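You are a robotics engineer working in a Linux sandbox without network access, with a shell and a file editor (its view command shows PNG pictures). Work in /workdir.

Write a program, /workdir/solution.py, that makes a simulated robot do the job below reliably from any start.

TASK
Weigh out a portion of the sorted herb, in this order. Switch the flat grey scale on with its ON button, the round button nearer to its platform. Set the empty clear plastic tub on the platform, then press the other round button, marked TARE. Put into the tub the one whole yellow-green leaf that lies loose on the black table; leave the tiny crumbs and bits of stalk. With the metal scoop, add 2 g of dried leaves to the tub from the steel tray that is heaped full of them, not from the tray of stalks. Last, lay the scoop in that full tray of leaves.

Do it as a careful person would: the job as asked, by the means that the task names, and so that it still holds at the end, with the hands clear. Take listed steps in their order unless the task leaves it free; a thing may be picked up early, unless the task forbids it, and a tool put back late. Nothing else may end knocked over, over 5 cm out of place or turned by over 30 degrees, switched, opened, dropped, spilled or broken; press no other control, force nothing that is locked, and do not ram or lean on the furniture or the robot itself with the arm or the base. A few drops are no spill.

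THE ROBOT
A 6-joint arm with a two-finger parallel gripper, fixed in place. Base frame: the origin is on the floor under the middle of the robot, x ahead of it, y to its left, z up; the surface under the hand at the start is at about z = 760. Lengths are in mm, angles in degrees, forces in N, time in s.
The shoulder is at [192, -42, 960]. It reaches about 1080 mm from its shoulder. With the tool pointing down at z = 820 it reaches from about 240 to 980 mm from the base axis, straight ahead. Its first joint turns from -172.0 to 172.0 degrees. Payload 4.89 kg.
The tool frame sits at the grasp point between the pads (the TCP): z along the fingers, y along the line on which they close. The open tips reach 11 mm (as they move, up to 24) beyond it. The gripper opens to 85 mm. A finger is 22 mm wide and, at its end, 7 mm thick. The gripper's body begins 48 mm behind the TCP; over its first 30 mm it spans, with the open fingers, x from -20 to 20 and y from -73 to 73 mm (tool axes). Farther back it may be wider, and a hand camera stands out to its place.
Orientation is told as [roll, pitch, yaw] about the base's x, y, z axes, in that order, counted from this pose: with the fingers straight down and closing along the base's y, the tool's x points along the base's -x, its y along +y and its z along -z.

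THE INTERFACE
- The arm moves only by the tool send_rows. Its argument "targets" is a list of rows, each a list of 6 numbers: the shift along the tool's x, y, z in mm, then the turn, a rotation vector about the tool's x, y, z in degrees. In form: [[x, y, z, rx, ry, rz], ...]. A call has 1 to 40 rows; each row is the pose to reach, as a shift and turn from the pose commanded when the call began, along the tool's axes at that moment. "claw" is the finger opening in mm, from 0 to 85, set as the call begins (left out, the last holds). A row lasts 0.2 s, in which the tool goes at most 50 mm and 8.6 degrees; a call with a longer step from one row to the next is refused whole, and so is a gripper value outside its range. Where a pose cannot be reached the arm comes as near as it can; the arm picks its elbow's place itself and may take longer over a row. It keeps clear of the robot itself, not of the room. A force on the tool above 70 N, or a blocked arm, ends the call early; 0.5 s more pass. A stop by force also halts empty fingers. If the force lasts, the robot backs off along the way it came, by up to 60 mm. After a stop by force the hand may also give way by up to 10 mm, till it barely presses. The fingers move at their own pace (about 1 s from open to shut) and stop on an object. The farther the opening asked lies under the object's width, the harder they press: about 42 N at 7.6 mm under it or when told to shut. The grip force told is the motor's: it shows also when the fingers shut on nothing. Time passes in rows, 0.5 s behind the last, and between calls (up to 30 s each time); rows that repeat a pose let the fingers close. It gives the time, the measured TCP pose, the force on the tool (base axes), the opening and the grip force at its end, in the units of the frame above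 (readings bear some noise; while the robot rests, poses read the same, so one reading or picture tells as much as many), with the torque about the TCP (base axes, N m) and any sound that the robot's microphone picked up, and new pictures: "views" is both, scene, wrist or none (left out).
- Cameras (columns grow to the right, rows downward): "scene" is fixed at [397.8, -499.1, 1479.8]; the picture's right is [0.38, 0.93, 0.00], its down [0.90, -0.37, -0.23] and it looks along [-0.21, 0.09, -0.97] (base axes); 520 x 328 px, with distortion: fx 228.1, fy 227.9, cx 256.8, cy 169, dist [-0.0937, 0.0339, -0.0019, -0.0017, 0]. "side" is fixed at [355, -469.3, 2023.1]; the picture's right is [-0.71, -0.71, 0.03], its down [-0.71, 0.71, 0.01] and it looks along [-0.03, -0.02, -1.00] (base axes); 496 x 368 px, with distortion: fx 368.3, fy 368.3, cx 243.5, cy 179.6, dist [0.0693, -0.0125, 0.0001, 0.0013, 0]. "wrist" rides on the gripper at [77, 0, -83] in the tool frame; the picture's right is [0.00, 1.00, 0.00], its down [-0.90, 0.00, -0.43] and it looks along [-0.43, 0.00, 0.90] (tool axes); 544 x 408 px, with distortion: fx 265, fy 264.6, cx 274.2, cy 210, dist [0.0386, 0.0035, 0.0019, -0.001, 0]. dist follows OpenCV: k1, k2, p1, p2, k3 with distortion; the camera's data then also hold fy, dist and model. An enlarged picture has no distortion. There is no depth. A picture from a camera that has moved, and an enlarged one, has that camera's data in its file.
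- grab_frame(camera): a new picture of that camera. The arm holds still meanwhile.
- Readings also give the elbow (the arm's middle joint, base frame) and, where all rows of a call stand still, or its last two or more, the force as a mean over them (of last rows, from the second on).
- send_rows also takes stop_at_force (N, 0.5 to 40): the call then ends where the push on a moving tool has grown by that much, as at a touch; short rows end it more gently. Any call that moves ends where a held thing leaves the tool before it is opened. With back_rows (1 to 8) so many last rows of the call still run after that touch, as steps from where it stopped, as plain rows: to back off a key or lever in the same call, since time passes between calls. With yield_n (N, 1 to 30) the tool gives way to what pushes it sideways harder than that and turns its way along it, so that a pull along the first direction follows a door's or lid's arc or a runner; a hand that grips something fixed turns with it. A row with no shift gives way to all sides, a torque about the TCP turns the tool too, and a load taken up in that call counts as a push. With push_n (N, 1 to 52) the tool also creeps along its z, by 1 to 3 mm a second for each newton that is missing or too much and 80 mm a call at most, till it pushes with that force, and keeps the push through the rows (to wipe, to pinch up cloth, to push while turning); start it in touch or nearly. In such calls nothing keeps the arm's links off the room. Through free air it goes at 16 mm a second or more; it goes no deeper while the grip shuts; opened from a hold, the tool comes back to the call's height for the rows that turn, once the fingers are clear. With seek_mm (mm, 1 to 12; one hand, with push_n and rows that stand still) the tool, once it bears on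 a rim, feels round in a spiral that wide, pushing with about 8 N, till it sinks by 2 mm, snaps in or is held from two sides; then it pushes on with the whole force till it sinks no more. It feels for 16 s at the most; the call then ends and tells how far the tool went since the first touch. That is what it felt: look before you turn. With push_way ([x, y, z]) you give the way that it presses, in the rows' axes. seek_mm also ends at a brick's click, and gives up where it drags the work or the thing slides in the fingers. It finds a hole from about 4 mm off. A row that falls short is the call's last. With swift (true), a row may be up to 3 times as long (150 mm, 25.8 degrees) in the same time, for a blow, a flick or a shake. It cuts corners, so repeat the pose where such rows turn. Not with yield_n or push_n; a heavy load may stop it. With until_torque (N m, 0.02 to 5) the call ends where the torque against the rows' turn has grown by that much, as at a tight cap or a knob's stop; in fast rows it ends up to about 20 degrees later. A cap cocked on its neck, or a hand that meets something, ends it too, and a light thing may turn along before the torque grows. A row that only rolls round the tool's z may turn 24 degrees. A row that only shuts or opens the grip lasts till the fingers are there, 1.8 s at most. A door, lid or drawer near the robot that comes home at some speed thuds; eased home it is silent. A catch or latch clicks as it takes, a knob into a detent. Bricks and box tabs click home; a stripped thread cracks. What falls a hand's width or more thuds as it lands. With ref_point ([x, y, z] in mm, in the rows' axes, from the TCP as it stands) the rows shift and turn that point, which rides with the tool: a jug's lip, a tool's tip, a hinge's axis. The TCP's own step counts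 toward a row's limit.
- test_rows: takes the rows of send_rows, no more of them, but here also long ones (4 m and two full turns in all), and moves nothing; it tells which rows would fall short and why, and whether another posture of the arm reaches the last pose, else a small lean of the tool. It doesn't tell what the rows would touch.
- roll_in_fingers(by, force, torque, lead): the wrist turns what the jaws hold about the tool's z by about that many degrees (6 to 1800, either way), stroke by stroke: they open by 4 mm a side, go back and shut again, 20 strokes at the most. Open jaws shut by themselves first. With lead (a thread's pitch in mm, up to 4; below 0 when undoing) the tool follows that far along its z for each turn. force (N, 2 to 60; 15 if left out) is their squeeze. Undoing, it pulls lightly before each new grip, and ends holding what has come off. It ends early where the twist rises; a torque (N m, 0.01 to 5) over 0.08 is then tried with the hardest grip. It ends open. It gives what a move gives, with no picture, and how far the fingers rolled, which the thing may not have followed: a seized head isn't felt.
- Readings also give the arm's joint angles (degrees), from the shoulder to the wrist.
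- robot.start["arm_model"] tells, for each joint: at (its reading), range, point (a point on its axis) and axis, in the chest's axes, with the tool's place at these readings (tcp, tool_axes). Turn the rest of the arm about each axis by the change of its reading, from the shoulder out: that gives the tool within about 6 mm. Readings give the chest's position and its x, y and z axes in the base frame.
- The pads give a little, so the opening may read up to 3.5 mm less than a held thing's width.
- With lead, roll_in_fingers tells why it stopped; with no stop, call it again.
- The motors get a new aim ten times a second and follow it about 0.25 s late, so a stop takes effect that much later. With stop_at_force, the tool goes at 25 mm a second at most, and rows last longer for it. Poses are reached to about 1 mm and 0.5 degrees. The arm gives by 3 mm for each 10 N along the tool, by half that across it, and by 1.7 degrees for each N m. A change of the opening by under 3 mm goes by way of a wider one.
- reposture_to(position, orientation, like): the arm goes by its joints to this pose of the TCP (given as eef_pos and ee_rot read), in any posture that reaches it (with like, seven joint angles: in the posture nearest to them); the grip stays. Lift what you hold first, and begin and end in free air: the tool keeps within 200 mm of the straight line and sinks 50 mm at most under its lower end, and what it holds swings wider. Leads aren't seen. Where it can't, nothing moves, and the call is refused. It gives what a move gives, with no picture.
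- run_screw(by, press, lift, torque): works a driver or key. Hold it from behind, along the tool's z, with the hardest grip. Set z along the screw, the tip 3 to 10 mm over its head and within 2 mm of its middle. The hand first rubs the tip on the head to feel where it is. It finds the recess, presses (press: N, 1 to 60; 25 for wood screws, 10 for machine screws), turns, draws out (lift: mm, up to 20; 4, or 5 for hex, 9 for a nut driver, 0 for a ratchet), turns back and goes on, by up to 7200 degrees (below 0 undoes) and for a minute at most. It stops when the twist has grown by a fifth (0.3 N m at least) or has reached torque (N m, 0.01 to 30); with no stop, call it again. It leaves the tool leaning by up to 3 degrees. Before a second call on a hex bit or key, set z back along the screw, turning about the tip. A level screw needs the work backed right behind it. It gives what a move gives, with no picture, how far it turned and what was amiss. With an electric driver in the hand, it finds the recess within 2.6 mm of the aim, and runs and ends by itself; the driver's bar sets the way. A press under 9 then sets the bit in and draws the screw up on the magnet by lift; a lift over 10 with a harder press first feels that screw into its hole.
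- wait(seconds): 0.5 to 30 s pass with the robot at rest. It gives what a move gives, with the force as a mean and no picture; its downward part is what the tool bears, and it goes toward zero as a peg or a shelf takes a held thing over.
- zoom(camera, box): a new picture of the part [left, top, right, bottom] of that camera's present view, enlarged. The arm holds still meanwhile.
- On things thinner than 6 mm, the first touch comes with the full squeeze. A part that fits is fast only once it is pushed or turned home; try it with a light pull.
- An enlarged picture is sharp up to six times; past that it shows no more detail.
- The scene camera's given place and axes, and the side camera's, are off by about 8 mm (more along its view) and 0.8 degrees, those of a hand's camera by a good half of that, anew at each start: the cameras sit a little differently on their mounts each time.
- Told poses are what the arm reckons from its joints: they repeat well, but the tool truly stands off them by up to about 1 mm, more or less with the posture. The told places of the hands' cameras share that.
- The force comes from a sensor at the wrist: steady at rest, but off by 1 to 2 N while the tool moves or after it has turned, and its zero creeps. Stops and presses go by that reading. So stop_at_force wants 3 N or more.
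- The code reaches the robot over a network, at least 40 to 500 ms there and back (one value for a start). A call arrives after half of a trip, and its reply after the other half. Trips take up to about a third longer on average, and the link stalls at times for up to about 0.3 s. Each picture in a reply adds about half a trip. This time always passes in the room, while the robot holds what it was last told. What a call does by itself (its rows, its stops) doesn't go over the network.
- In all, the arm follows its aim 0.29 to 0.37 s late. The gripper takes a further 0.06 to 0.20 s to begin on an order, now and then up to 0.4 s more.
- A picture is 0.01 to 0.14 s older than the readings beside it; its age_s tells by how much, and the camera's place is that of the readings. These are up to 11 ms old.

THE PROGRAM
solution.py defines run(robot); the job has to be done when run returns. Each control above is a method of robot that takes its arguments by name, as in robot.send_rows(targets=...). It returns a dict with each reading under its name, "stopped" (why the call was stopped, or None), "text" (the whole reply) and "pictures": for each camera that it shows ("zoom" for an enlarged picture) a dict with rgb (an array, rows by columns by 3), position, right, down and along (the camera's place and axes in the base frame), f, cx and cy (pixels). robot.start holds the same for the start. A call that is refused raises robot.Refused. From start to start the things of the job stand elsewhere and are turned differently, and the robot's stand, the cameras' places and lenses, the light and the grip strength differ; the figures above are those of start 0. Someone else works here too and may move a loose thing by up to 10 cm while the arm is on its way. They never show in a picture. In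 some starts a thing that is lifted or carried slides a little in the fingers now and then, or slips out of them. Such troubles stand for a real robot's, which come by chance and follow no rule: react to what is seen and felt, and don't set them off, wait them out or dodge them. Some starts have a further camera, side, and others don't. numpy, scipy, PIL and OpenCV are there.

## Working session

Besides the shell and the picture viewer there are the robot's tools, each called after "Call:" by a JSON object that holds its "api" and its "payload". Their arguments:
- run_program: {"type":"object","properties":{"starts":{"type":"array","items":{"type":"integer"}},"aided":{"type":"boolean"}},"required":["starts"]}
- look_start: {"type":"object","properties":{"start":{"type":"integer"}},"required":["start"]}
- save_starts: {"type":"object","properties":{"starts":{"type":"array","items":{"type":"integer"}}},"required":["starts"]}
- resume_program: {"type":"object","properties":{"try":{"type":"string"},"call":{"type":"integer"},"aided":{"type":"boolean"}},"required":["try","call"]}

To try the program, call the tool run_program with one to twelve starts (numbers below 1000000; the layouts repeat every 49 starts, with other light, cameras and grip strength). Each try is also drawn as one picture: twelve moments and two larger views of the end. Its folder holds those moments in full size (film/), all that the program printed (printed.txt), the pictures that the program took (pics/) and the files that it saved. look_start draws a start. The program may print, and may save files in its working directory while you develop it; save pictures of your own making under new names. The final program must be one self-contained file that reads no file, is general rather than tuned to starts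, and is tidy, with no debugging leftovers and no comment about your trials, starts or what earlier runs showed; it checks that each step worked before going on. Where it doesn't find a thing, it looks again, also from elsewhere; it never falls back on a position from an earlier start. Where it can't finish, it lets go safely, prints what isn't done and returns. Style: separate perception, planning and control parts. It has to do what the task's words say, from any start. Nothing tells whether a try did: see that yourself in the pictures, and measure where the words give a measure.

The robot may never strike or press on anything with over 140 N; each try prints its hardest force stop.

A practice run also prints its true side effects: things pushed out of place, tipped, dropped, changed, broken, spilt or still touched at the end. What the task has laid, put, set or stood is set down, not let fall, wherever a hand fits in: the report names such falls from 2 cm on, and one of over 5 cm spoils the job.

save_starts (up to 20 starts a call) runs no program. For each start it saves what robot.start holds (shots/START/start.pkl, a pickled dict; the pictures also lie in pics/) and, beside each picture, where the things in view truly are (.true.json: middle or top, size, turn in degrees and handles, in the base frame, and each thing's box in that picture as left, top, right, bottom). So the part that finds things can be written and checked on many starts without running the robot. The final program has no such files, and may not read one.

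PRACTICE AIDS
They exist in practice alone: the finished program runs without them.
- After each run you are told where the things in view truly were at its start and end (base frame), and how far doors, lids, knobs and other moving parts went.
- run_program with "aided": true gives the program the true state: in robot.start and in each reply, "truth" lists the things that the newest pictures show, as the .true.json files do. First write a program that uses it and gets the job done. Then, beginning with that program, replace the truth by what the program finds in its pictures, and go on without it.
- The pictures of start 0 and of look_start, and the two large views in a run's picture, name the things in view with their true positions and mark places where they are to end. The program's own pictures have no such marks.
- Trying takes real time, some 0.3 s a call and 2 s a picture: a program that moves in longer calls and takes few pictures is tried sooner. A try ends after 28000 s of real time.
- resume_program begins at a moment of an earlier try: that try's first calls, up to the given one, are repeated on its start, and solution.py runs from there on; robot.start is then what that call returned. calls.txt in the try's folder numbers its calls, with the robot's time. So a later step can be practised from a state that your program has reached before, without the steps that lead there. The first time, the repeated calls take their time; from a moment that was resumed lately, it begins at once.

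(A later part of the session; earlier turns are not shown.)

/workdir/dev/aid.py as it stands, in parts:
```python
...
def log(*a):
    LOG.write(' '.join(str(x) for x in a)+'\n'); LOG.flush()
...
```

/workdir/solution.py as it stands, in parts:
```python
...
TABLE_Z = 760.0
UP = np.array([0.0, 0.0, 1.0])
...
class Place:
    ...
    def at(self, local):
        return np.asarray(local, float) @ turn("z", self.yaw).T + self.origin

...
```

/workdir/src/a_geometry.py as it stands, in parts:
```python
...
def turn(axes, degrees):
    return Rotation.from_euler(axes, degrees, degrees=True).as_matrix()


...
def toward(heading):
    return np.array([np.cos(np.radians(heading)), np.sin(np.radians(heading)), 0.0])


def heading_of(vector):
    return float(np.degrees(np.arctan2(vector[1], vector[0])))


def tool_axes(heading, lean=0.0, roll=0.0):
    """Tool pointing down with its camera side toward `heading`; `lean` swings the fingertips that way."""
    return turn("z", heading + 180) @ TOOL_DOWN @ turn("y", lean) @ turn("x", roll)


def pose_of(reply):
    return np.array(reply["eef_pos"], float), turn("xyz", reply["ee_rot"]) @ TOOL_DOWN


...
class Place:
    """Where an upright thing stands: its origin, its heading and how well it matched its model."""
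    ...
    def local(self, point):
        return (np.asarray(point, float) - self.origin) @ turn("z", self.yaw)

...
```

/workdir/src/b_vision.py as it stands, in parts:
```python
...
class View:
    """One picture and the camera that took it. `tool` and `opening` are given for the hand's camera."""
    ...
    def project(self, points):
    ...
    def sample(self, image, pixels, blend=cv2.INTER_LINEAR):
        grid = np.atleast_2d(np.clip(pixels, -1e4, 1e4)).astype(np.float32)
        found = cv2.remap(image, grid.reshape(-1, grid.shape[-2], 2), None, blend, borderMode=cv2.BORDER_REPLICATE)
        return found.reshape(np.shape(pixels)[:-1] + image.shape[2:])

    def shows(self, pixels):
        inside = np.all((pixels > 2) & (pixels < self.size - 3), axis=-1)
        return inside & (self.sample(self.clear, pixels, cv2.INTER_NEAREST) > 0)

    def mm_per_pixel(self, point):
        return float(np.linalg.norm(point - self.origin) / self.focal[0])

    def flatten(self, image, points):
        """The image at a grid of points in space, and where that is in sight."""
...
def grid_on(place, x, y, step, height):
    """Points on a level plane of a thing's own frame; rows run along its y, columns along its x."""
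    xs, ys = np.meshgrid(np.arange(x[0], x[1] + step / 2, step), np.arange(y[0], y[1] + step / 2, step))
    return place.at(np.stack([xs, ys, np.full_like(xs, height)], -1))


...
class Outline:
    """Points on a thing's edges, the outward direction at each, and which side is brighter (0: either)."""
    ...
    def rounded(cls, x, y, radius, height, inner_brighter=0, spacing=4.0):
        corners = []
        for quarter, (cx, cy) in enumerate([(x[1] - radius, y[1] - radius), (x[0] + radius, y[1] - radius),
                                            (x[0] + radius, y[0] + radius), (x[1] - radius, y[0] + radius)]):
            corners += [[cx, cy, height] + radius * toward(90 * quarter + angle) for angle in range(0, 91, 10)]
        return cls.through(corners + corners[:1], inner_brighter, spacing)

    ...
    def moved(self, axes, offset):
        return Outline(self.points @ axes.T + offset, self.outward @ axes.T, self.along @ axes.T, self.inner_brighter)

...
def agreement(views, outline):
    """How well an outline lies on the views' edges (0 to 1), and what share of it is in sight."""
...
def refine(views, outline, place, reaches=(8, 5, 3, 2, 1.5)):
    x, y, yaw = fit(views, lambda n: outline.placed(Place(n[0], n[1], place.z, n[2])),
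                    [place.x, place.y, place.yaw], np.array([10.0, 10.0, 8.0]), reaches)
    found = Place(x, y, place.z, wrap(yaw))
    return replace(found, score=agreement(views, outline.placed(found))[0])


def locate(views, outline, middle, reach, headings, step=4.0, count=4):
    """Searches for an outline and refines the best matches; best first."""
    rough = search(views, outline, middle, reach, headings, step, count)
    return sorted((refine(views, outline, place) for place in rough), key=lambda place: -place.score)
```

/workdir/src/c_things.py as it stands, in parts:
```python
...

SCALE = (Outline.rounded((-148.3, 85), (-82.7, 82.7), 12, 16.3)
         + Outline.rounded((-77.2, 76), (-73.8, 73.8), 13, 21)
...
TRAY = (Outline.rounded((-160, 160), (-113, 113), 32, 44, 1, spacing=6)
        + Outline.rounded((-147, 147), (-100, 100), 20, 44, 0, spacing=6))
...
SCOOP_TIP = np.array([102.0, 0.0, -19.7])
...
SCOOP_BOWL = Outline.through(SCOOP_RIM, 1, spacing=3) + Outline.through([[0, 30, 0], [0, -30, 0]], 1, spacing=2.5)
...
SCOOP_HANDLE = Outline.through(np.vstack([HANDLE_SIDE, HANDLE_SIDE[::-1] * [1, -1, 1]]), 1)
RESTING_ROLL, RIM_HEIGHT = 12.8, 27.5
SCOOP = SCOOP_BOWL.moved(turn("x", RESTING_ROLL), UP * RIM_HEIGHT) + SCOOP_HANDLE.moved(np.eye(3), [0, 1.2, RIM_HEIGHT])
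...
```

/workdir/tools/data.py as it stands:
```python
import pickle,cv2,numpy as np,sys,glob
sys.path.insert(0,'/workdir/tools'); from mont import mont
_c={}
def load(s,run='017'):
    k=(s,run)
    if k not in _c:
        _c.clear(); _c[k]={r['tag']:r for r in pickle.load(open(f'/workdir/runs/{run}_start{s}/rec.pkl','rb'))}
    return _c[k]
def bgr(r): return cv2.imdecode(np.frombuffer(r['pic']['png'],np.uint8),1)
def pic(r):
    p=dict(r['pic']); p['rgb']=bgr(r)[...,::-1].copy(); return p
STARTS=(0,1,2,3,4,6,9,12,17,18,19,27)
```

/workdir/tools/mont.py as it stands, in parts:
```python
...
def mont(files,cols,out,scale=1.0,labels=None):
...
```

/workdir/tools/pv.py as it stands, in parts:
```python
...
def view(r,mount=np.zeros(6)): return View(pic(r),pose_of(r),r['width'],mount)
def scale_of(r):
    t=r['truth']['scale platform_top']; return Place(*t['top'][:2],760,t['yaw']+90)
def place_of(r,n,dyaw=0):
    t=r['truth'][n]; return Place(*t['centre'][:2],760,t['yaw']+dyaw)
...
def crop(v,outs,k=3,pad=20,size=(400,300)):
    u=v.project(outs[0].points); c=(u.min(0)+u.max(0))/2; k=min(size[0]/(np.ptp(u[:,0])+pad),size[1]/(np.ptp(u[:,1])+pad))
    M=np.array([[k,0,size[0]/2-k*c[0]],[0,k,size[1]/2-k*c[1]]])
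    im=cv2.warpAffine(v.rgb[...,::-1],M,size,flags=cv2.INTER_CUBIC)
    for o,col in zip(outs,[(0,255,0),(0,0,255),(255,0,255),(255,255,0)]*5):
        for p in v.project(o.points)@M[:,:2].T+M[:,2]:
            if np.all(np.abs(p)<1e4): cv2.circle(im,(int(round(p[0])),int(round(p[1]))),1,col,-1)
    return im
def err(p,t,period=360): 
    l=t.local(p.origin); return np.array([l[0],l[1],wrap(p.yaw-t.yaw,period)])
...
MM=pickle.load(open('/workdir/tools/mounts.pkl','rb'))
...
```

```bash
cd /workdir && cat >> src/c_things.py <<'E'


def platform_colour(views, scale):
    """The grey of the scale's platform, against which other colours are judged."""
    points = grid_on(scale, (-55, 55), (-55, 55), 5, PLATFORM_HEIGHT)
    colours = [np.median(view.sample(view.rgb, view.project(points)), axis=(0, 1)) for view in views]
    return sorted(colours, key=sum)[(len(colours) - 1) // 2]


def yellowness(rgb, grey):
    """How yellow each pixel is, and how much it leans to red (above 0) or green (below 0)."""
    red, green, blue = np.moveaxis(rgb.astype(np.float32) / grey.astype(np.float32), -1, 0)
    lesser = np.minimum(red, green)
    return (lesser - blue) / (lesser + 0.1), np.log((red + 0.05) / (green + 0.05))


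def plant_mask(rgb, grey, least=0.2):
    yellow, redness = yellowness(rgb, grey)
    return (yellow > least) & (redness > -0.1) & (redness < 0.45)


def find_leaves(view, grey, middle, reach, height=4.0, least=0.24):
    """Whole leaves that lie by themselves, best first; a leaf's yaw runs along its length."""
    step = float(np.clip(view.mm_per_pixel(np.r_[middle[:2], TABLE_Z]), 0.8, 1.5))
    points = grid_on(Place(*middle[:2], TABLE_Z, 0), (-reach, reach), (-reach, reach), step, height)
    rgb, seen = view.flatten(view.rgb, points)
    mask = (plant_mask(rgb, grey, least) & seen).astype(np.uint8)
    solid = cv2.morphologyEx(mask, cv2.MORPH_OPEN, cv2.getStructuringElement(cv2.MORPH_ELLIPSE, (5, 5)))
    count, labels, stats, _ = cv2.connectedComponentsWithStats(solid)
    leaves = []
    for label in range(1, count):
        if not 350 < stats[label, cv2.CC_STAT_AREA] * step ** 2 < 1100:
            continue
        blob = points[labels == label][:, :2]
        spread, ways = np.linalg.eigh(np.cov(blob.T))
        width, length = 4 * np.sqrt(spread)
        leaf = Place(*blob.mean(axis=0), TABLE_Z, heading_of(ways[:, 1]))
        ring = view.project(leaf.at([toward(a) * [32, 25, 0] + UP * height for a in range(0, 360, 10)]))
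        crowded = np.mean(plant_mask(view.sample(view.rgb, ring), grey, least) & view.shows(ring))
        leaf.score = float(np.exp(-((length - 38) / 9) ** 2 - ((width - 23) / 7) ** 2 - (crowded / 0.25) ** 2))
        leaves.append(leaf)
    return sorted(leaves, key=lambda leaf: -leaf.score)


def covered_share(views, tray, grey):
    """The share of a tray's floor that lies under herb."""
    flats = [view.flatten(view.rgb, grid_on(tray, (-120, 120), (-75, 75), 4, 22)) for view in views]
    seen = sum(shown.sum() for _, shown in flats)
    return sum((plant_mask(rgb, grey) & shown).sum() for rgb, shown in flats) / max(seen, flats[0][1].size / 2)


DIGIT_ROWS = """
    ...+++... ...+##... ...+++... ..++#++.. .....++.. .+######. ...+#++.. .###++++. ..++#++.. ..+###+..
    ..#####.. ..+###... .+#####+. .+#####+. ....+##.. .###++++. ..#####+. .#######. .+##+###. .###+##+.
    .+#+.+#+. .#####... .##...##. .##...##. ...+###.. .##...... .+#+.+##. ......##. .##...##. .##...##.
    .##...##. .#+.##... ......##. ......##. ...#++#.. .##...... .##...... .....+#+. .##...##. +##...+#.
    .##...##. ....##... ......##. .....+##. ..+#.+#.. .##+##+.. +##.+++.. .....##.. .+#+.+##. +##...+#+
    .##...##. ....##... .....##+. ...+##+.. .+#..+#.. .#######. +######+. ....+#... ..#####.. .##+.+##.
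    .##...##. ....##... ....##+.. ...+###+. .#+..+#.. .++...##+ +##+.+##. ....##... .+#+++#+. .+#####+.
    .##...##. ....##... ...##.... ......##. +#+..##+. ......+#+ +##...##+ ...+#+... +##...##+ ..+++.++.
    .##...##. ....##... ..##..... .+....##+ +#######+ ......+#+ .##...##+ ...##.... +#+...+#+ ......#+.
    .+#+.+#+. ....##... .##+..... +##...##+ .....##+. +##...##+ .##+..##. ..+##.... +##...##+ .##..+#+.
    ..#####.. .#######+ +#######. .#######. .....+#+. .#######. .+#####+. ..+#+.... .###+###. .+#####+.
    ...+++... .#######+ .+++++++. ..+###+.. ......+.. ..+###+.. ...+#++.. ..+++.... ..++#++.. ..+###+..
"""
DIGITS = [cv2.resize(np.float32([[".+#".index(dot) for dot in row] for row in DIGIT_ROWS.split()[digit::10]]),
                     None, fx=4, fy=4, interpolation=cv2.INTER_LINEAR) for digit in range(10)]
BLANK = "blank"


def read_display(view, scale):
    """The grams on the scale's display, BLANK if it is switched off, None if it cannot be read."""
    scale = refine([view], DISPLAY, scale, (3, 2, 1.5))
    step, pitch = 0.4, 14.2
    across, down = np.meshgrid(np.arange(69, 2, -step), np.arange(-93.4, -122, -step))
    points = scale.at(np.stack([down, across, np.full_like(down, 18.3)], -1))
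    shade, seen = view.flatten(view.shade, points)
    if scale.score < 0.4 or not seen.all():
        return None
    ink = cv2.morphologyEx(shade, cv2.MORPH_BLACKHAT, cv2.getStructuringElement(cv2.MORPH_ELLIPSE, (19, 19)))
    readings = []
    for count in (1, 2):
        number, worst = 0, 1.0
        for place in range(count):
            column = int(round((69 - 46.8 + (place - (count - 1) / 2) * pitch) / step))
            cell = ink[1:60, column - 23:column + 23]
            matches = [cv2.matchTemplate(cell, digit, cv2.TM_CCOEFF_NORMED).max() for digit in DIGITS]
            number, worst = 10 * number + int(np.argmax(matches)), min(worst, max(matches))
        readings.append((worst, number))
    match, number = max(readings)
    if match > 0.78:
        return number
    glare = np.mean(view.flatten(view.rgb, points)[0].min(axis=2) > 235)
    return BLANK if np.percentile(ink[8:52, 45:150], 90) < 0.05 and glare < 0.05 else None


def scoop_in_hand(view, grip):
    """Corrects `grip`, the scoop's (origin, axes) in the tool frame, from a view; also tells how well it fits."""
    position, axes = view.tool

    def regripped(numbers):
        spin = cv2.Rodrigues(np.radians(numbers[3:]))[0]
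        return grip[0] + grip[1] @ (numbers[:3] + HELD_AT - spin @ HELD_AT), grip[1] @ spin

    def shape(numbers):
        origin, frame = regripped(numbers)
        return SCOOP_BOWL_EITHER.moved(axes @ frame, axes @ origin + position)

    fits = []
    for roll, pitch in ((0, 0), (0, 6), (0, -6), (0, 13), (12, 0), (-12, 0)):
        numbers = fit([view], shape, [0, 0, 0, roll, pitch, 0], np.array([3, 1.5, 2, 10, 8, 3]), (5, 3, 2, 1.5, 1))
        fits.append((agreement([view], shape(numbers))[0], regripped(numbers)))
    score, grip = max(fits, key=lambda entry: entry[0])
    return grip, score
E
python3 - <<'E'
s=open('/workdir/src/c_things.py').read()
a=s.index('SCALE = ('); b=s.index('TUB = (')
s=s[:a]+'''# The scale's frame: origin on the table under the middle of the platform, x away from the display.
PLATFORM_HEIGHT = 21.0
ON_BUTTON, TARE_BUTTON = np.array([-98.0, -15.0, 19.0]), np.array([-119.0, -15.0, 19.0])
DISPLAY = (Outline.rounded((-126.2, -89.7), (-3.3, 74.2), 1, 18.2, -1, spacing=3)
           + Outline.rounded((-122.7, -93.4), (1.2, 69.5), 1, 18.3, 1, spacing=3)
           + Outline.rounded((-141.7, -84.7), (-41.7, 77.7), 1, 18, spacing=3))
SCALE = (DISPLAY + Outline.rounded((-148.3, 85), (-82.7, 82.7), 12, 16.3)
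         + Outline.rounded((-77.2, 76), (-73.8, 73.8), 13, PLATFORM_HEIGHT))
'''+s[b:]
s=s.replace("RESTING_ROLL, RIM","SCOOP_BOWL_EITHER = replace(SCOOP_BOWL, inner_brighter=0 * SCOOP_BOWL.inner_brighter)\nHELD_AT = np.array([-30.0, 0.0, -5.7])\nRESTING_ROLL, RIM")
open('/workdir/src/c_things.py','w').write(s)
E
cat > /tmp/t11.py <<'E'
exec(open('/workdir/tools/pv.py').read())
print([read_display(View(p),Place(*P)) for p,P in pickle.load(open('tools/lcds.pkl','rb'))])
ims=[];TR=[]
for s in STARTS:
    D=load(s); S=scale_of(D['mid']); V=lambda t:view(D[t],MM[s])
    g=platform_colour([V(t) for t in ('cal270','mid','cal90')],S)
    print(s,[read_display(V(t),S) for t in ('cal270','cal90','cal90_z0','on_before','on_before_z0','on_after','on_after_z0','tub_on','tub_on_z0','tare_before_z0','tare_after_z0','held_look','held_look_z0') if t in D])
    out=[]
    for t in ('mid','left','leaf_top','leaf_pre0'):
        L=find_leaves(V(t),g,S.at([-80,270,0]),400); T=place_of(D[t],'stemmed leaf')
        out.append(f"{[round(l.score,2) for l in L[:2]]}{err(L[0],T,180) if L else ''}")
    print('   ',*out)
    for t in ('back',):
        P=locate([V(t)],TRAY,S.at([250,200,0]),350,range(0,180,4),step=4,count=6)
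        print('   ',[(round(p.score,2),round(covered_share([V(t)],p,g),2),S.local(p.origin)[:2].round().tolist()) for p in P[:3]], err(max(P[:3],key=lambda p:p.score*covered_share([V(t)],p,g)),place_of(D[t],'herb tray',90),180))
    if 'held_tray' in D:
        Gs=turn('x',12.8); Rt=tool_axes(0,30); grip=(Rt.T@np.array([22.2,0,-.5]),Rt.T@Gs)
        for t in ('scoop_lift','held_tray','held_look'):
            v=V(t); (o,R),sc=scoop_in_hand(v,grip)
            print('      ',t,round(sc,2),grip[1].T@(o-grip[0]),Rotation.from_matrix(grip[1].T@R).as_rotvec(degrees=True),'tip',Rt@(o+R@SCOOP_TIP),D[t]['width'])
            if t!='held_tray': ims.append(crop(v,[SCOOP_BOWL.moved(v.tool[1]@R,v.tool[1]@o+v.tool[0])],size=(240,300),pad=40))
mont(ims,8,'view/a.png')
E
python3 /tmp/t11.py 2>&1 | sed 's/np.float64(\([0-9.]*\))/\1/g'
```

```text
[3, 5, 24, 0, 2, 25, 8, 9, 23, 25, 26, 26, 27, 27, 2, 7, 9, 30]
0 ['blank', 'blank', 'blank', 'blank', 'blank', 0, 0, 22, 22, 22, 0]
    [0.94, 0.41][ 2.5  2.4 -1.2] [0.99][3.4 2.7 1.3] [1.0][ 2.4  2.5 -0. ] [0.99, 0.07][ 2.1  2.7 -0. ]
    [(0.75, 0.26, [285.0, 65.0]), (0.74, 1.0, [260.0, 295.0]), (0.57, 0.24, [307.0, 65.0])] [ 0.1  0.8 -0.6]
1 ['blank', 'blank', 'blank', 'blank', 'blank', 0, 0, 22, 22, 22, 22, 0, 0]
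    [0.78, 0.22][ 1.5  0.1 -0.5] [0.96, 0.1][1.1 0.2 1.4] [0.99, 0.06][ 3.3 -0.3  0.9] [1.0][3.6 0.4 1. ]
    [(0.67, 0.27, [285.0, 64.0]), (0.58, 1.0, [261.0, 294.0]), (0.46, 0.28, [247.0, 64.0])] [ 0.5  0.4 -0.8]
       scoop_lift 0.65 [ 1.7 -1.5 -0.7] [-3.1  0.6 -1.8] tip [125.6  -1.  -22.5] 19.2
       held_tray 0.41 [ 1.4 -1.1 -0.8] [ 1.8  1.7 -0.9] tip [125.    3.2 -24. ] 19.2
       held_look 0.48 [ 1.2 -2.6 -7. ] [ 4.5 14.3 -2.5] tip [117.3   7.1 -51.5] 18.3
2 ['blank', 'blank', 'blank', 'blank', None, 0, None, 22, 22, None, None, 0, 0]
    [0.94][ 2.2 -2.4  0.7] [0.96][ 2.9 -1.8 -1.3] [0.96][ 2.2 -1.8 -0.3] [0.99][ 2.7 -1.7 -0.7]
    [(0.74, 0.26, [284.0, 64.0]), (0.73, 1.0, [259.0, 294.0]), (0.55, 0.24, [307.0, 64.0])] [-1.5 -0.3 -0.4]
       scoop_lift 0.77 [-0.8 -2.2  0.5] [ 4.3 -1.5 -1.1] tip [123.9   0.9 -17.2] 19.2
       held_tray 0.69 [-0.8 -1.7  0.9] [ 4.6 -1.4 -1.5] tip [123.9   0.8 -17.1] 19.2
       held_look 0.77 [-0.4 -2.1  0.6] [ 3.3 -1.6 -1.4] tip [124.3   0.2 -17.2] 19.2
3 ['blank', 'blank', 'blank', 'blank', 'blank', 0, 0, 0, 0, 0, 0, 0, 0]
    [0.84][ 2.2  1.  -2.3] [1.0, 0.51][1.6 1.7 1. ] [0.99][ 1.9  0.7 -0.2] [1.0][ 1.4  0.7 -1.1]
    [(0.72, 0.27, [284.0, 65.0]), (0.67, 1.0, [259.0, 295.0]), (0.52, 0.25, [306.0, 65.0])] [-0.9  0.6 -0.7]
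       scoop_lift 0.7 [ 0.7  1.9 -1.5] [-19.    1.2   0.2] tip [124.5   0.5 -23.3] 19.1
       held_tray 0.67 [ 0.9  2.7 -1. ] [-25.7   0.2   1.1] tip [125.1   0.4 -20.3] 19.1
       held_look 0.74 [ 0.9  2.4 -2. ] [-25.    0.2   1.1] tip [125.1   0.6 -21.6] 19.1
4 ['blank', None, 'blank', 'blank', 'blank', 0, 0, 22, 22, 22, 0, 0, 0]
    [0.81][ 3.1 -1.   0.9] [0.97][ 3.5 -0.2  0.3] [0.97][ 3.2 -0.6 -0.1] [0.99][ 3.1 -0.5  0.4]
    [(0.64, 0.26, [284.0, 64.0]), (0.58, 1.0, [259.0, 294.0]), (0.45, 0.23, [306.0, 63.0])] [-1.   0.1 -0.8]
       scoop_lift 0.73 [ 1.  -2.3  0.4] [ 3.3 -1.3 -0.7] tip [125.6   1.4 -17.7] 19.5
       held_tray 0.58 [ 1.6 -1.1 -0.2] [ 1.2 -0.7 -1.9] tip [126.    0.2 -19.6] 19.5
       held_look 0.65 [ 1.1 -1.5  1. ] [ 2.  -1.5 -1.3] tip [125.8   0.5 -16.8] 19.5
6 ['blank', 'blank', 'blank', 'blank', 'blank', 0, 0, 22, 22, 22, 22, 0, 0]
    [0.9][ 0.8 -0.4 -1.5] [0.85][ 1.4  0.5 -1.1] [0.98][ 1.3  0.2 -0.2] [1.0][ 1.3  0.2 -0.2]
    [(0.72, 0.3, [284.0, 63.0]), (0.67, 1.0, [259.0, 293.0]), (0.52, 0.28, [306.0, 63.0])] [-0.3 -0.1 -0.8]
       scoop_lift 0.76 [ 1.6 -1.7 -0.3] [ 3.9 -1.3 -0.2] tip [126.2   3.1 -17.9] 19.6
       held_tray 0.67 [ 1.2 -1.8 -0. ] [ 3.6 -0.9 -0.6] tip [125.7   2.3 -18.5] 19.6
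       held_look 0.72 [ 0.9 -1.2  0.6] [ 3.8 -0.8 -1.1] tip [125.4   2.1 -18.2] 19.6
9 ['blank', 'blank', 'blank', 'blank', 'blank', 0, 0, 22, 22, 22, 0, 0, 0]
    [0.74][3.6 1.4 1.9] [0.72][2.7 0.9 0. ] [0.9][2.9 0.7 1.2] [0.96, 0.45][3.4 0.7 1. ]
    [(0.71, 0.3, [285.0, 62.0]), (0.63, 1.0, [260.0, 292.0]), (0.52, 0.28, [308.0, 62.0])] [ 0.5 -1.3 -0.5]
       scoop_lift 0.76 [-1.  -2.1  0.6] [ 1.2 -0.9 -1.4] tip [123.5  -0.2 -18.5] 19.2
       held_tray 0.61 [-0.9 -2.   0.5] [ 1.6 -0.9 -1.6] tip [123.6  -0.3 -18.6] 19.2
       held_look 0.66 [ 0.1 -2.   1.1] [ 1.2  0.  -1.5] tip [124.2  -0.1 -19.6] 19.2
12 ['blank', 'blank', 'blank', 'blank', None, 0, None, 22, None, None, None, 0, 0]
    [0.84][ 1.5 -0.6  0.9] [0.99, 0.11][ 1.9 -0.9 -0.4] [0.99][ 1.2  0.  -0.5] [0.99][ 0.9 -0.1 -0.8]
    [(0.67, 0.27, [284.0, 62.0]), (0.59, 1.0, [259.0, 293.0]), (0.46, 0.24, [307.0, 61.0])] [-0.6 -1.4 -0.8]
       scoop_lift 0.73 [-0.7 -2.1  0.7] [ 3.5 -1.3 -1.4] tip [123.9   0.4 -17.6] 19.1
       held_tray 0.63 [-0.4 -2.3  0.7] [ 3.7 -1.1 -1.3] tip [124.2   0.5 -17.9] 19.1
       held_look 0.7 [-0.9 -2.2  1.5] [ 4.2 -1.  -1.5] tip [123.6   0.2 -17.4] 19.1
17 ['blank', 'blank', 'blank', 'blank', None, 0, None, 0, None, None, None, 0, 0]
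    [0.82][ 4.5  0.5 -0.3] [0.96, 0.0][4.1 1.6 1.7] [0.98][ 3.1  0.5 -0.2] [1.0][ 2.6  0.2 -0.5]
    [(0.63, 0.26, [286.0, 63.0]), (0.55, 1.0, [261.0, 294.0]), (0.44, 0.24, [309.0, 63.0])] [ 1.3  0.3 -0.8]
       scoop_lift 0.66 [ 0.6 -1.9  1. ] [ 4.6 -0.7 -1.7] tip [125.1   0.6 -18.2] 19.6
       held_tray 0.53 [ 1.4 -1.2  1.6] [ 0.4  0.  -1.4] tip [125.5   0.6 -19. ] 19.2
       held_look 0.61 [ 0.5 -2.4  1.6] [ 4.4 -1.3 -1.8] tip [125.1  -0.5 -16.8] 19.2
18 ['blank', 'blank', 'blank', 'blank', 'blank', 0, 0, 0, 0, 0, 0, 0, 0]
    [0.88][ 1.5  0.3 -2.6] [0.91, 0.0][ 0.8  0.2 -1. ] [0.99][ 0.5  0.3 -1.2] [1.0][ 0.5  0.1 -0.8]
    [(0.75, 0.26, [284.0, 64.0]), (0.72, 1.0, [259.0, 295.0]), (0.54, 0.24, [306.0, 64.0])] [-0.  -0.2 -0.7]
       scoop_lift 0.8 [-0.3 -1.5  0.4] [ 4.  -1.  -1.4] tip [124.2   1.3 -18.3] 19.1
       held_tray 0.72 [ 0.2 -1.7  0.6] [ 4.1 -0.9 -1.3] tip [124.6   1.3 -18.2] 19.1
       held_look 0.73 [-0.1 -1.6  0.2] [ 3.3 -1.6 -1.3] tip [124.6   1.  -17.5] 19.1
19 ['blank', 'blank', 'blank', 'blank', 'blank', 0, 0, 0, 0, 0, 0, 0, 0]
    [0.89][ 2.3 -1.9  1.8] [1.0][ 2.9 -1.9  0.1] [0.99][ 3.1 -1.6  0.7] [1.0][ 3.2 -1.5  0.1]
    [(0.7, 0.26, [285.0, 65.0]), (0.63, 1.0, [260.0, 295.0]), (0.51, 0.24, [307.0, 65.0])] [ 0.4  1.2 -0.5]
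       scoop_lift 0.75 [ 0.5 -2.3  1.8] [ 2.3 -0.1 -2.4] tip [124.6  -1.7 -19.2] 19.1
       held_tray 0.54 [ 1.4 -1.3 -0.1] [-5.3  0.2 -1.5] tip [125.4  -1.2 -21.2] 19.1
       held_look 0.68 [ 0.9 -3.   1. ] [ 3.3 -1.2 -1.8] tip [125.4  -1.4 -17.9] 19.1
27 ['blank', 'blank', 'blank', 'blank', 'blank', 0, 0, 22, 22, 22, 0]
    [0.86, 0.35][ 3.1  0.3 -1.6] [0.97, 0.01][ 2.6  0.  -0.3] [0.99][ 1.7  0.4 -1.6] [1.0][ 1.4  0.2 -1.9]
    [(0.62, 0.27, [284.0, 62.0]), (0.58, 1.0, [259.0, 293.0]), (0.46, 0.25, [306.0, 62.0])] [-0.6 -0.8 -0.8]
```

View /workdir/view/a.png

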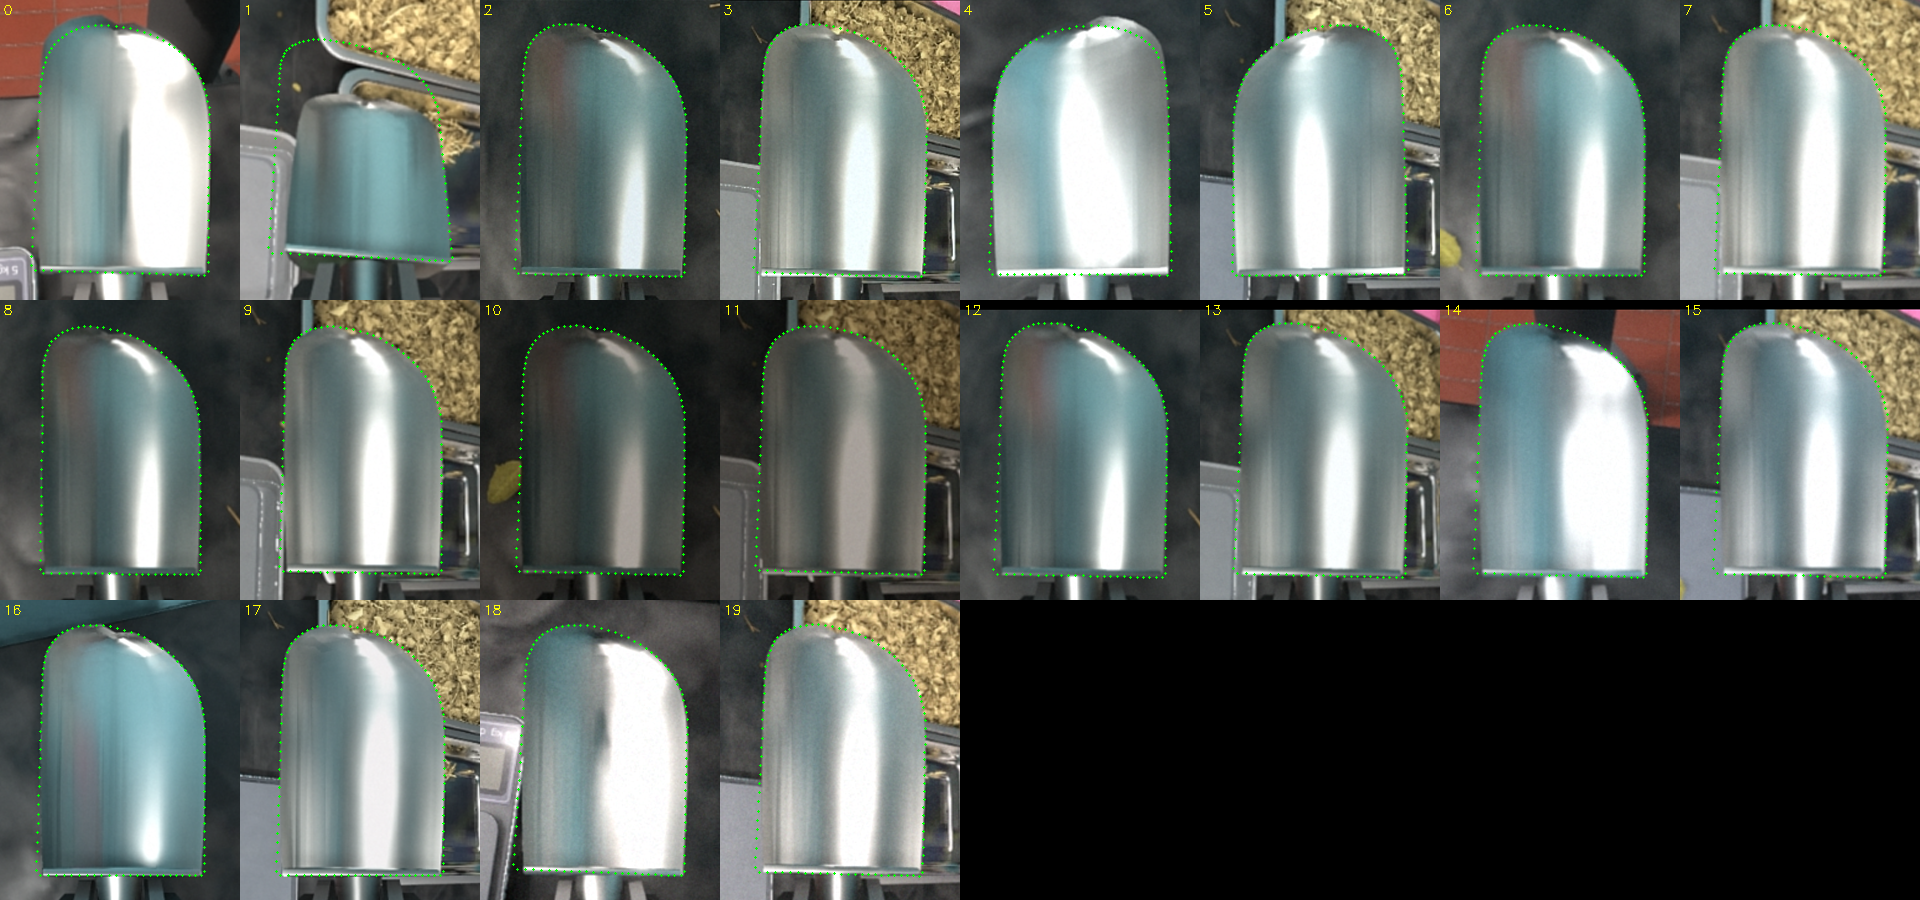

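```bash
cd /workdir && cat >> tools/pv.py <<'E'
import json
def truth(s):
    T={}
    for f in glob.glob(f'/workdir/shots/{s}/pics/*.true.json'):
        J=json.load(open(f)); J=J if isinstance(J,list) else J.get('things',J)
        for t in J: T[t['name']+('_top' if 'top' in t else '')]=t
    return {'truth':T}
E
cat > /tmp/t12.py <<'E'
exec(open('/workdir/tools/pv.py').read())
for s in range(36):
    st=pickle.load(open(f'shots/{s}/start.pkl','rb')); r=truth(s); S=scale_of(r); out=[]
    for n,p in st['pictures'].items():
        v=View(p,pose_of(st) if n=='wrist' else None)
        P=locate([v],SCALE,[600,-300],600,range(0,360,6),step=5,count=3); e=err(P[0],S)
        out.append(f"{n} {P[0].score:.2f}{'*' if np.hypot(*e[:2])<60 and abs(e[2])<10 else ('~' if np.hypot(*e[:2])<90 else ' ')}")
    L=place_of(r,'stemmed leaf') if 'stemmed leaf' in r['truth'] else S; C=place_of(r,'tea scoop',180); T=place_of(r,'weighing tub')
    print(s,*out,S.origin[:2].astype(int),S.yaw,'leaf',err(L,S,180).astype(int),'scoop',err(C,S).astype(int),'tub',err(T,S,180).astype(int))
E
python3 /tmp/t12.py; python3 -c "
import pickle;st=pickle.load(open('/workdir/shots/0/start.pkl','rb'));print(st['arm_model']['range'],st.keys())"; grep -h -A3 -i "would" /workdir/runs/018_start3/*.txt | head -12
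```

```text
0 scene 0.67* wrist 0.84* side 0.79* [ 269 -623] -45.0 leaf [-21 140  44] scoop [-193  490  123] tub [ -81 -317   -6]
1 scene 0.58* wrist 0.80* side 0.65* [ 581 -300] 0.0 leaf [ 24 136  72] scoop [-143  141  176] tub [ -97 -251  -84]
2 scene 0.61* wrist 0.75* side 0.54* [ 305 -658] -45.0 leaf [-186  223   70] scoop [ -65  263 -102] tub [-121 -178   86]
3 scene 0.63* wrist 0.29  side 0.58* [ 305 -588] -45.0 leaf [-25 165  15] scoop [-55 465 173] tub [-179 -237   -8]
4 scene 0.68* wrist 0.32  side 0.65* [ 681 -250] 0.0 leaf [-83 231 -43] scoop [-94 470 -58] tub [-178 -383  -84]
5 scene 0.71* wrist 0.62* side 0.63* [ 581 -250] 0.0 leaf [-90 249 -90] scoop [-99 456  34] tub [-189 -344  -11]
6 scene 0.76* wrist 0.24  side 0.70* [ 270 -694] -45.0 leaf [ -2 381  65] scoop [-137  292  -62] tub [ -89 -262  -88]
7 scene 0.75* wrist 0.78* side 0.64* [ 681 -250] 0.0 leaf [-108  116   15] scoop [-64 273 -30] tub [-157 -318   62]
8 scene 0.51* wrist 0.66* side 0.59* [ 631 -300] 0.0 leaf [-129  126   22] scoop [-41 413 123] tub [-168 -288  -22]
9 scene 0.75* wrist 0.63* side 0.64* [ 270 -623] -45.0 leaf [-87 404  54] scoop [-107  520   -1] tub [-143 -217  -63]
10 scene 0.68* wrist 0.80* side 0.58* [ 681 -300] 0.0 leaf [-59 256  82] scoop [-66 516  81] tub [-128 -327   52]
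11 scene 0.64* wrist 0.30  side 0.66* [ 305 -588] -45.0 leaf [-26 193  11] scoop [-74 519  29] tub [-176 -246  -47]
12 scene 0.67* wrist 0.29  side 0.70* [ 581 -250] 0.0 leaf [-40 164 -44] scoop [-177  305   16] tub [-105 -325   -5]
13 scene 0.67* wrist 0.74* side 0.69* [ 631 -300] 0.0 leaf [  8 384  51] scoop [-122  312   53] tub [-185 -303    1]
14 scene 0.51* wrist 0.20  side 0.53* [ 305 -588] -45.0 leaf [-132  329   52] scoop [-193  455  159] tub [-144 -226   -7]
15 scene 0.69* wrist 0.78* side 0.72* [ 631 -250] 0.0 leaf [ 37 401   2] scoop [-171  496 -114] tub [-183 -388  -26]
16 scene 0.70* wrist 0.45* side 0.62* [ 581 -200] 0.0 leaf [ 25 163 -14] scoop [-126  293  -50] tub [-138 -350  -21]
17 scene 0.63* wrist 0.58* side 0.71* [ 270 -694] -45.0 leaf [-75 241  26] scoop [-153  352 -173] tub [ -82 -301   80]
18 scene 0.64* wrist 0.51* side 0.55* [ 234 -588] -45.0 leaf [ -2 351 -15] scoop [-46 554  77] tub [-127 -228  -52]
19 scene 0.61* wrist 0.57* side 0.63* [ 631 -250] 0.0 leaf [-93 221 -23] scoop [ -63  142 -173] tub [-107 -355   80]
20 scene 0.73* wrist 0.53* side 0.71* [ 631 -300] 0.0 leaf [ 11 287 -29] scoop [-71 501 136] tub [ -95 -338  -39]
21 scene 0.75* wrist 0.37  side 0.50* [ 270 -623] -45.0 leaf [ 31 429  29] scoop [-188  224  136] tub [ -93 -248   82]
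22 scene 0.66* wrist 0.83* side 0.67* [ 631 -250] 0.0 leaf [ 22 170  71] scoop [-170  308  177] tub [-149 -331  -68]
23 scene 0.72* wrist 0.61* side 0.67* [ 631 -250] 0.0 leaf [-76 189 -84] scoop [-79 405 133] tub [-147 -293    7]
24 scene 0.63* wrist 0.33  side 0.57* [ 631 -250] 0.0 leaf [-179  225   55] scoop [-70 272 -73] tub [-158 -340  -21]
25 scene 0.62* wrist 0.36  side 0.74* [ 581 -250] 0.0 leaf [-37 407  38] scoop [-93 217  93] tub [-153 -317  -51]
26 scene 0.61* wrist 0.29  side 0.81* [ 305 -588] -45.0 leaf [-53 114 -11] scoop [-121  289  178] tub [-148 -236   40]
27 scene 0.50* wrist 0.49* side 0.65* [ 631 -250] 0.0 leaf [-122  413  -38] scoop [-66 237  87] tub [-164 -357   74]
28 scene 0.68* wrist 0.63* side 0.73* [ 305 -658] -45.0 leaf [-72 197 -33] scoop [-130  533   52] tub [-150 -252  -15]
29 scene 0.60* wrist 0.74* side 0.58* [ 269 -552] -45.0 leaf [ 45 154 -31] scoop [ -65  502 -128] tub [-125 -251   23]
30 scene 0.73* wrist 0.82* side 0.65* [ 305 -658] -45.0 leaf [-139  210  -16] scoop [-123  424  170] tub [-171 -236  -11]
31 scene 0.58* wrist 0.85* side 0.65* [ 305 -658] -45.0 leaf [-200  252   14] scoop [-55 511 -87] tub [  16 -181   87]
32 scene 0.61* wrist 0.78* side 0.65* [ 581 -250] 0.0 leaf [-54 380 -51] scoop [-166  324  -63] tub [-186 -260   81]
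33 scene 0.63* wrist 0.34  side 0.78* [ 270 -623] -45.0 leaf [ 28 404 -52] scoop [ -66  233 -165] tub [-115 -265   58]
34 scene 0.77* wrist 0.48* side 0.55* [ 340 -623] -45.0 leaf [ 38 181  -5] scoop [-170  398  158] tub [-100 -224   65]
35 scene 0.51* wrist 0.47* side 0.76* [ 681 -300] 0.0 leaf [ 24 123  18] scoop [ -15  272 -109] tub [-148 -273   60]
[[-170.0, 170.0], [-95.0, 112.0], [0.0, 0.0], [2.0, 164.0], [-66.0, 273.0], [-170.0, 170.0], [-175.0, 175.0]] dict_keys(['stopped', 'text', 'time_s', 'eef_pos', 'ee_rot', 'wrist_force', 'moment', 'width', 'gripper_force', 'joint angles', 'elbow', 'chest position', 'chest axes', 'pictures', 'arm_model'])
would fall short: row 7, 8, 9, 10, 11, 12, 13 (row 7: the arm would meet the robot's body; short by 11.0 mm and 7.0 degrees; no clear posture reaches the last pose from here; it does with the tool turned by [2.0, 15.0, -2.0] degrees about the base axes)
time_s: 41.2
eef_pos: [4.6, -614.3, 953.7]
ee_rot: [6.4, 6.4, -90.6]
--
out of reach, approached as far as the arm can: row 7 (row 7: the arm would meet the robot's body; short by 11.0 mm and 7.0 degrees)
joints allow a turn about the tool's z of: [190.0, -150.0]
chest position: [-0.0, -0.1, 959.9]
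chest axes: [[1.0, 0.0, 0.0], [0.0, 1.0, 0.0], [0.0, 0.0, 1.0]]
```

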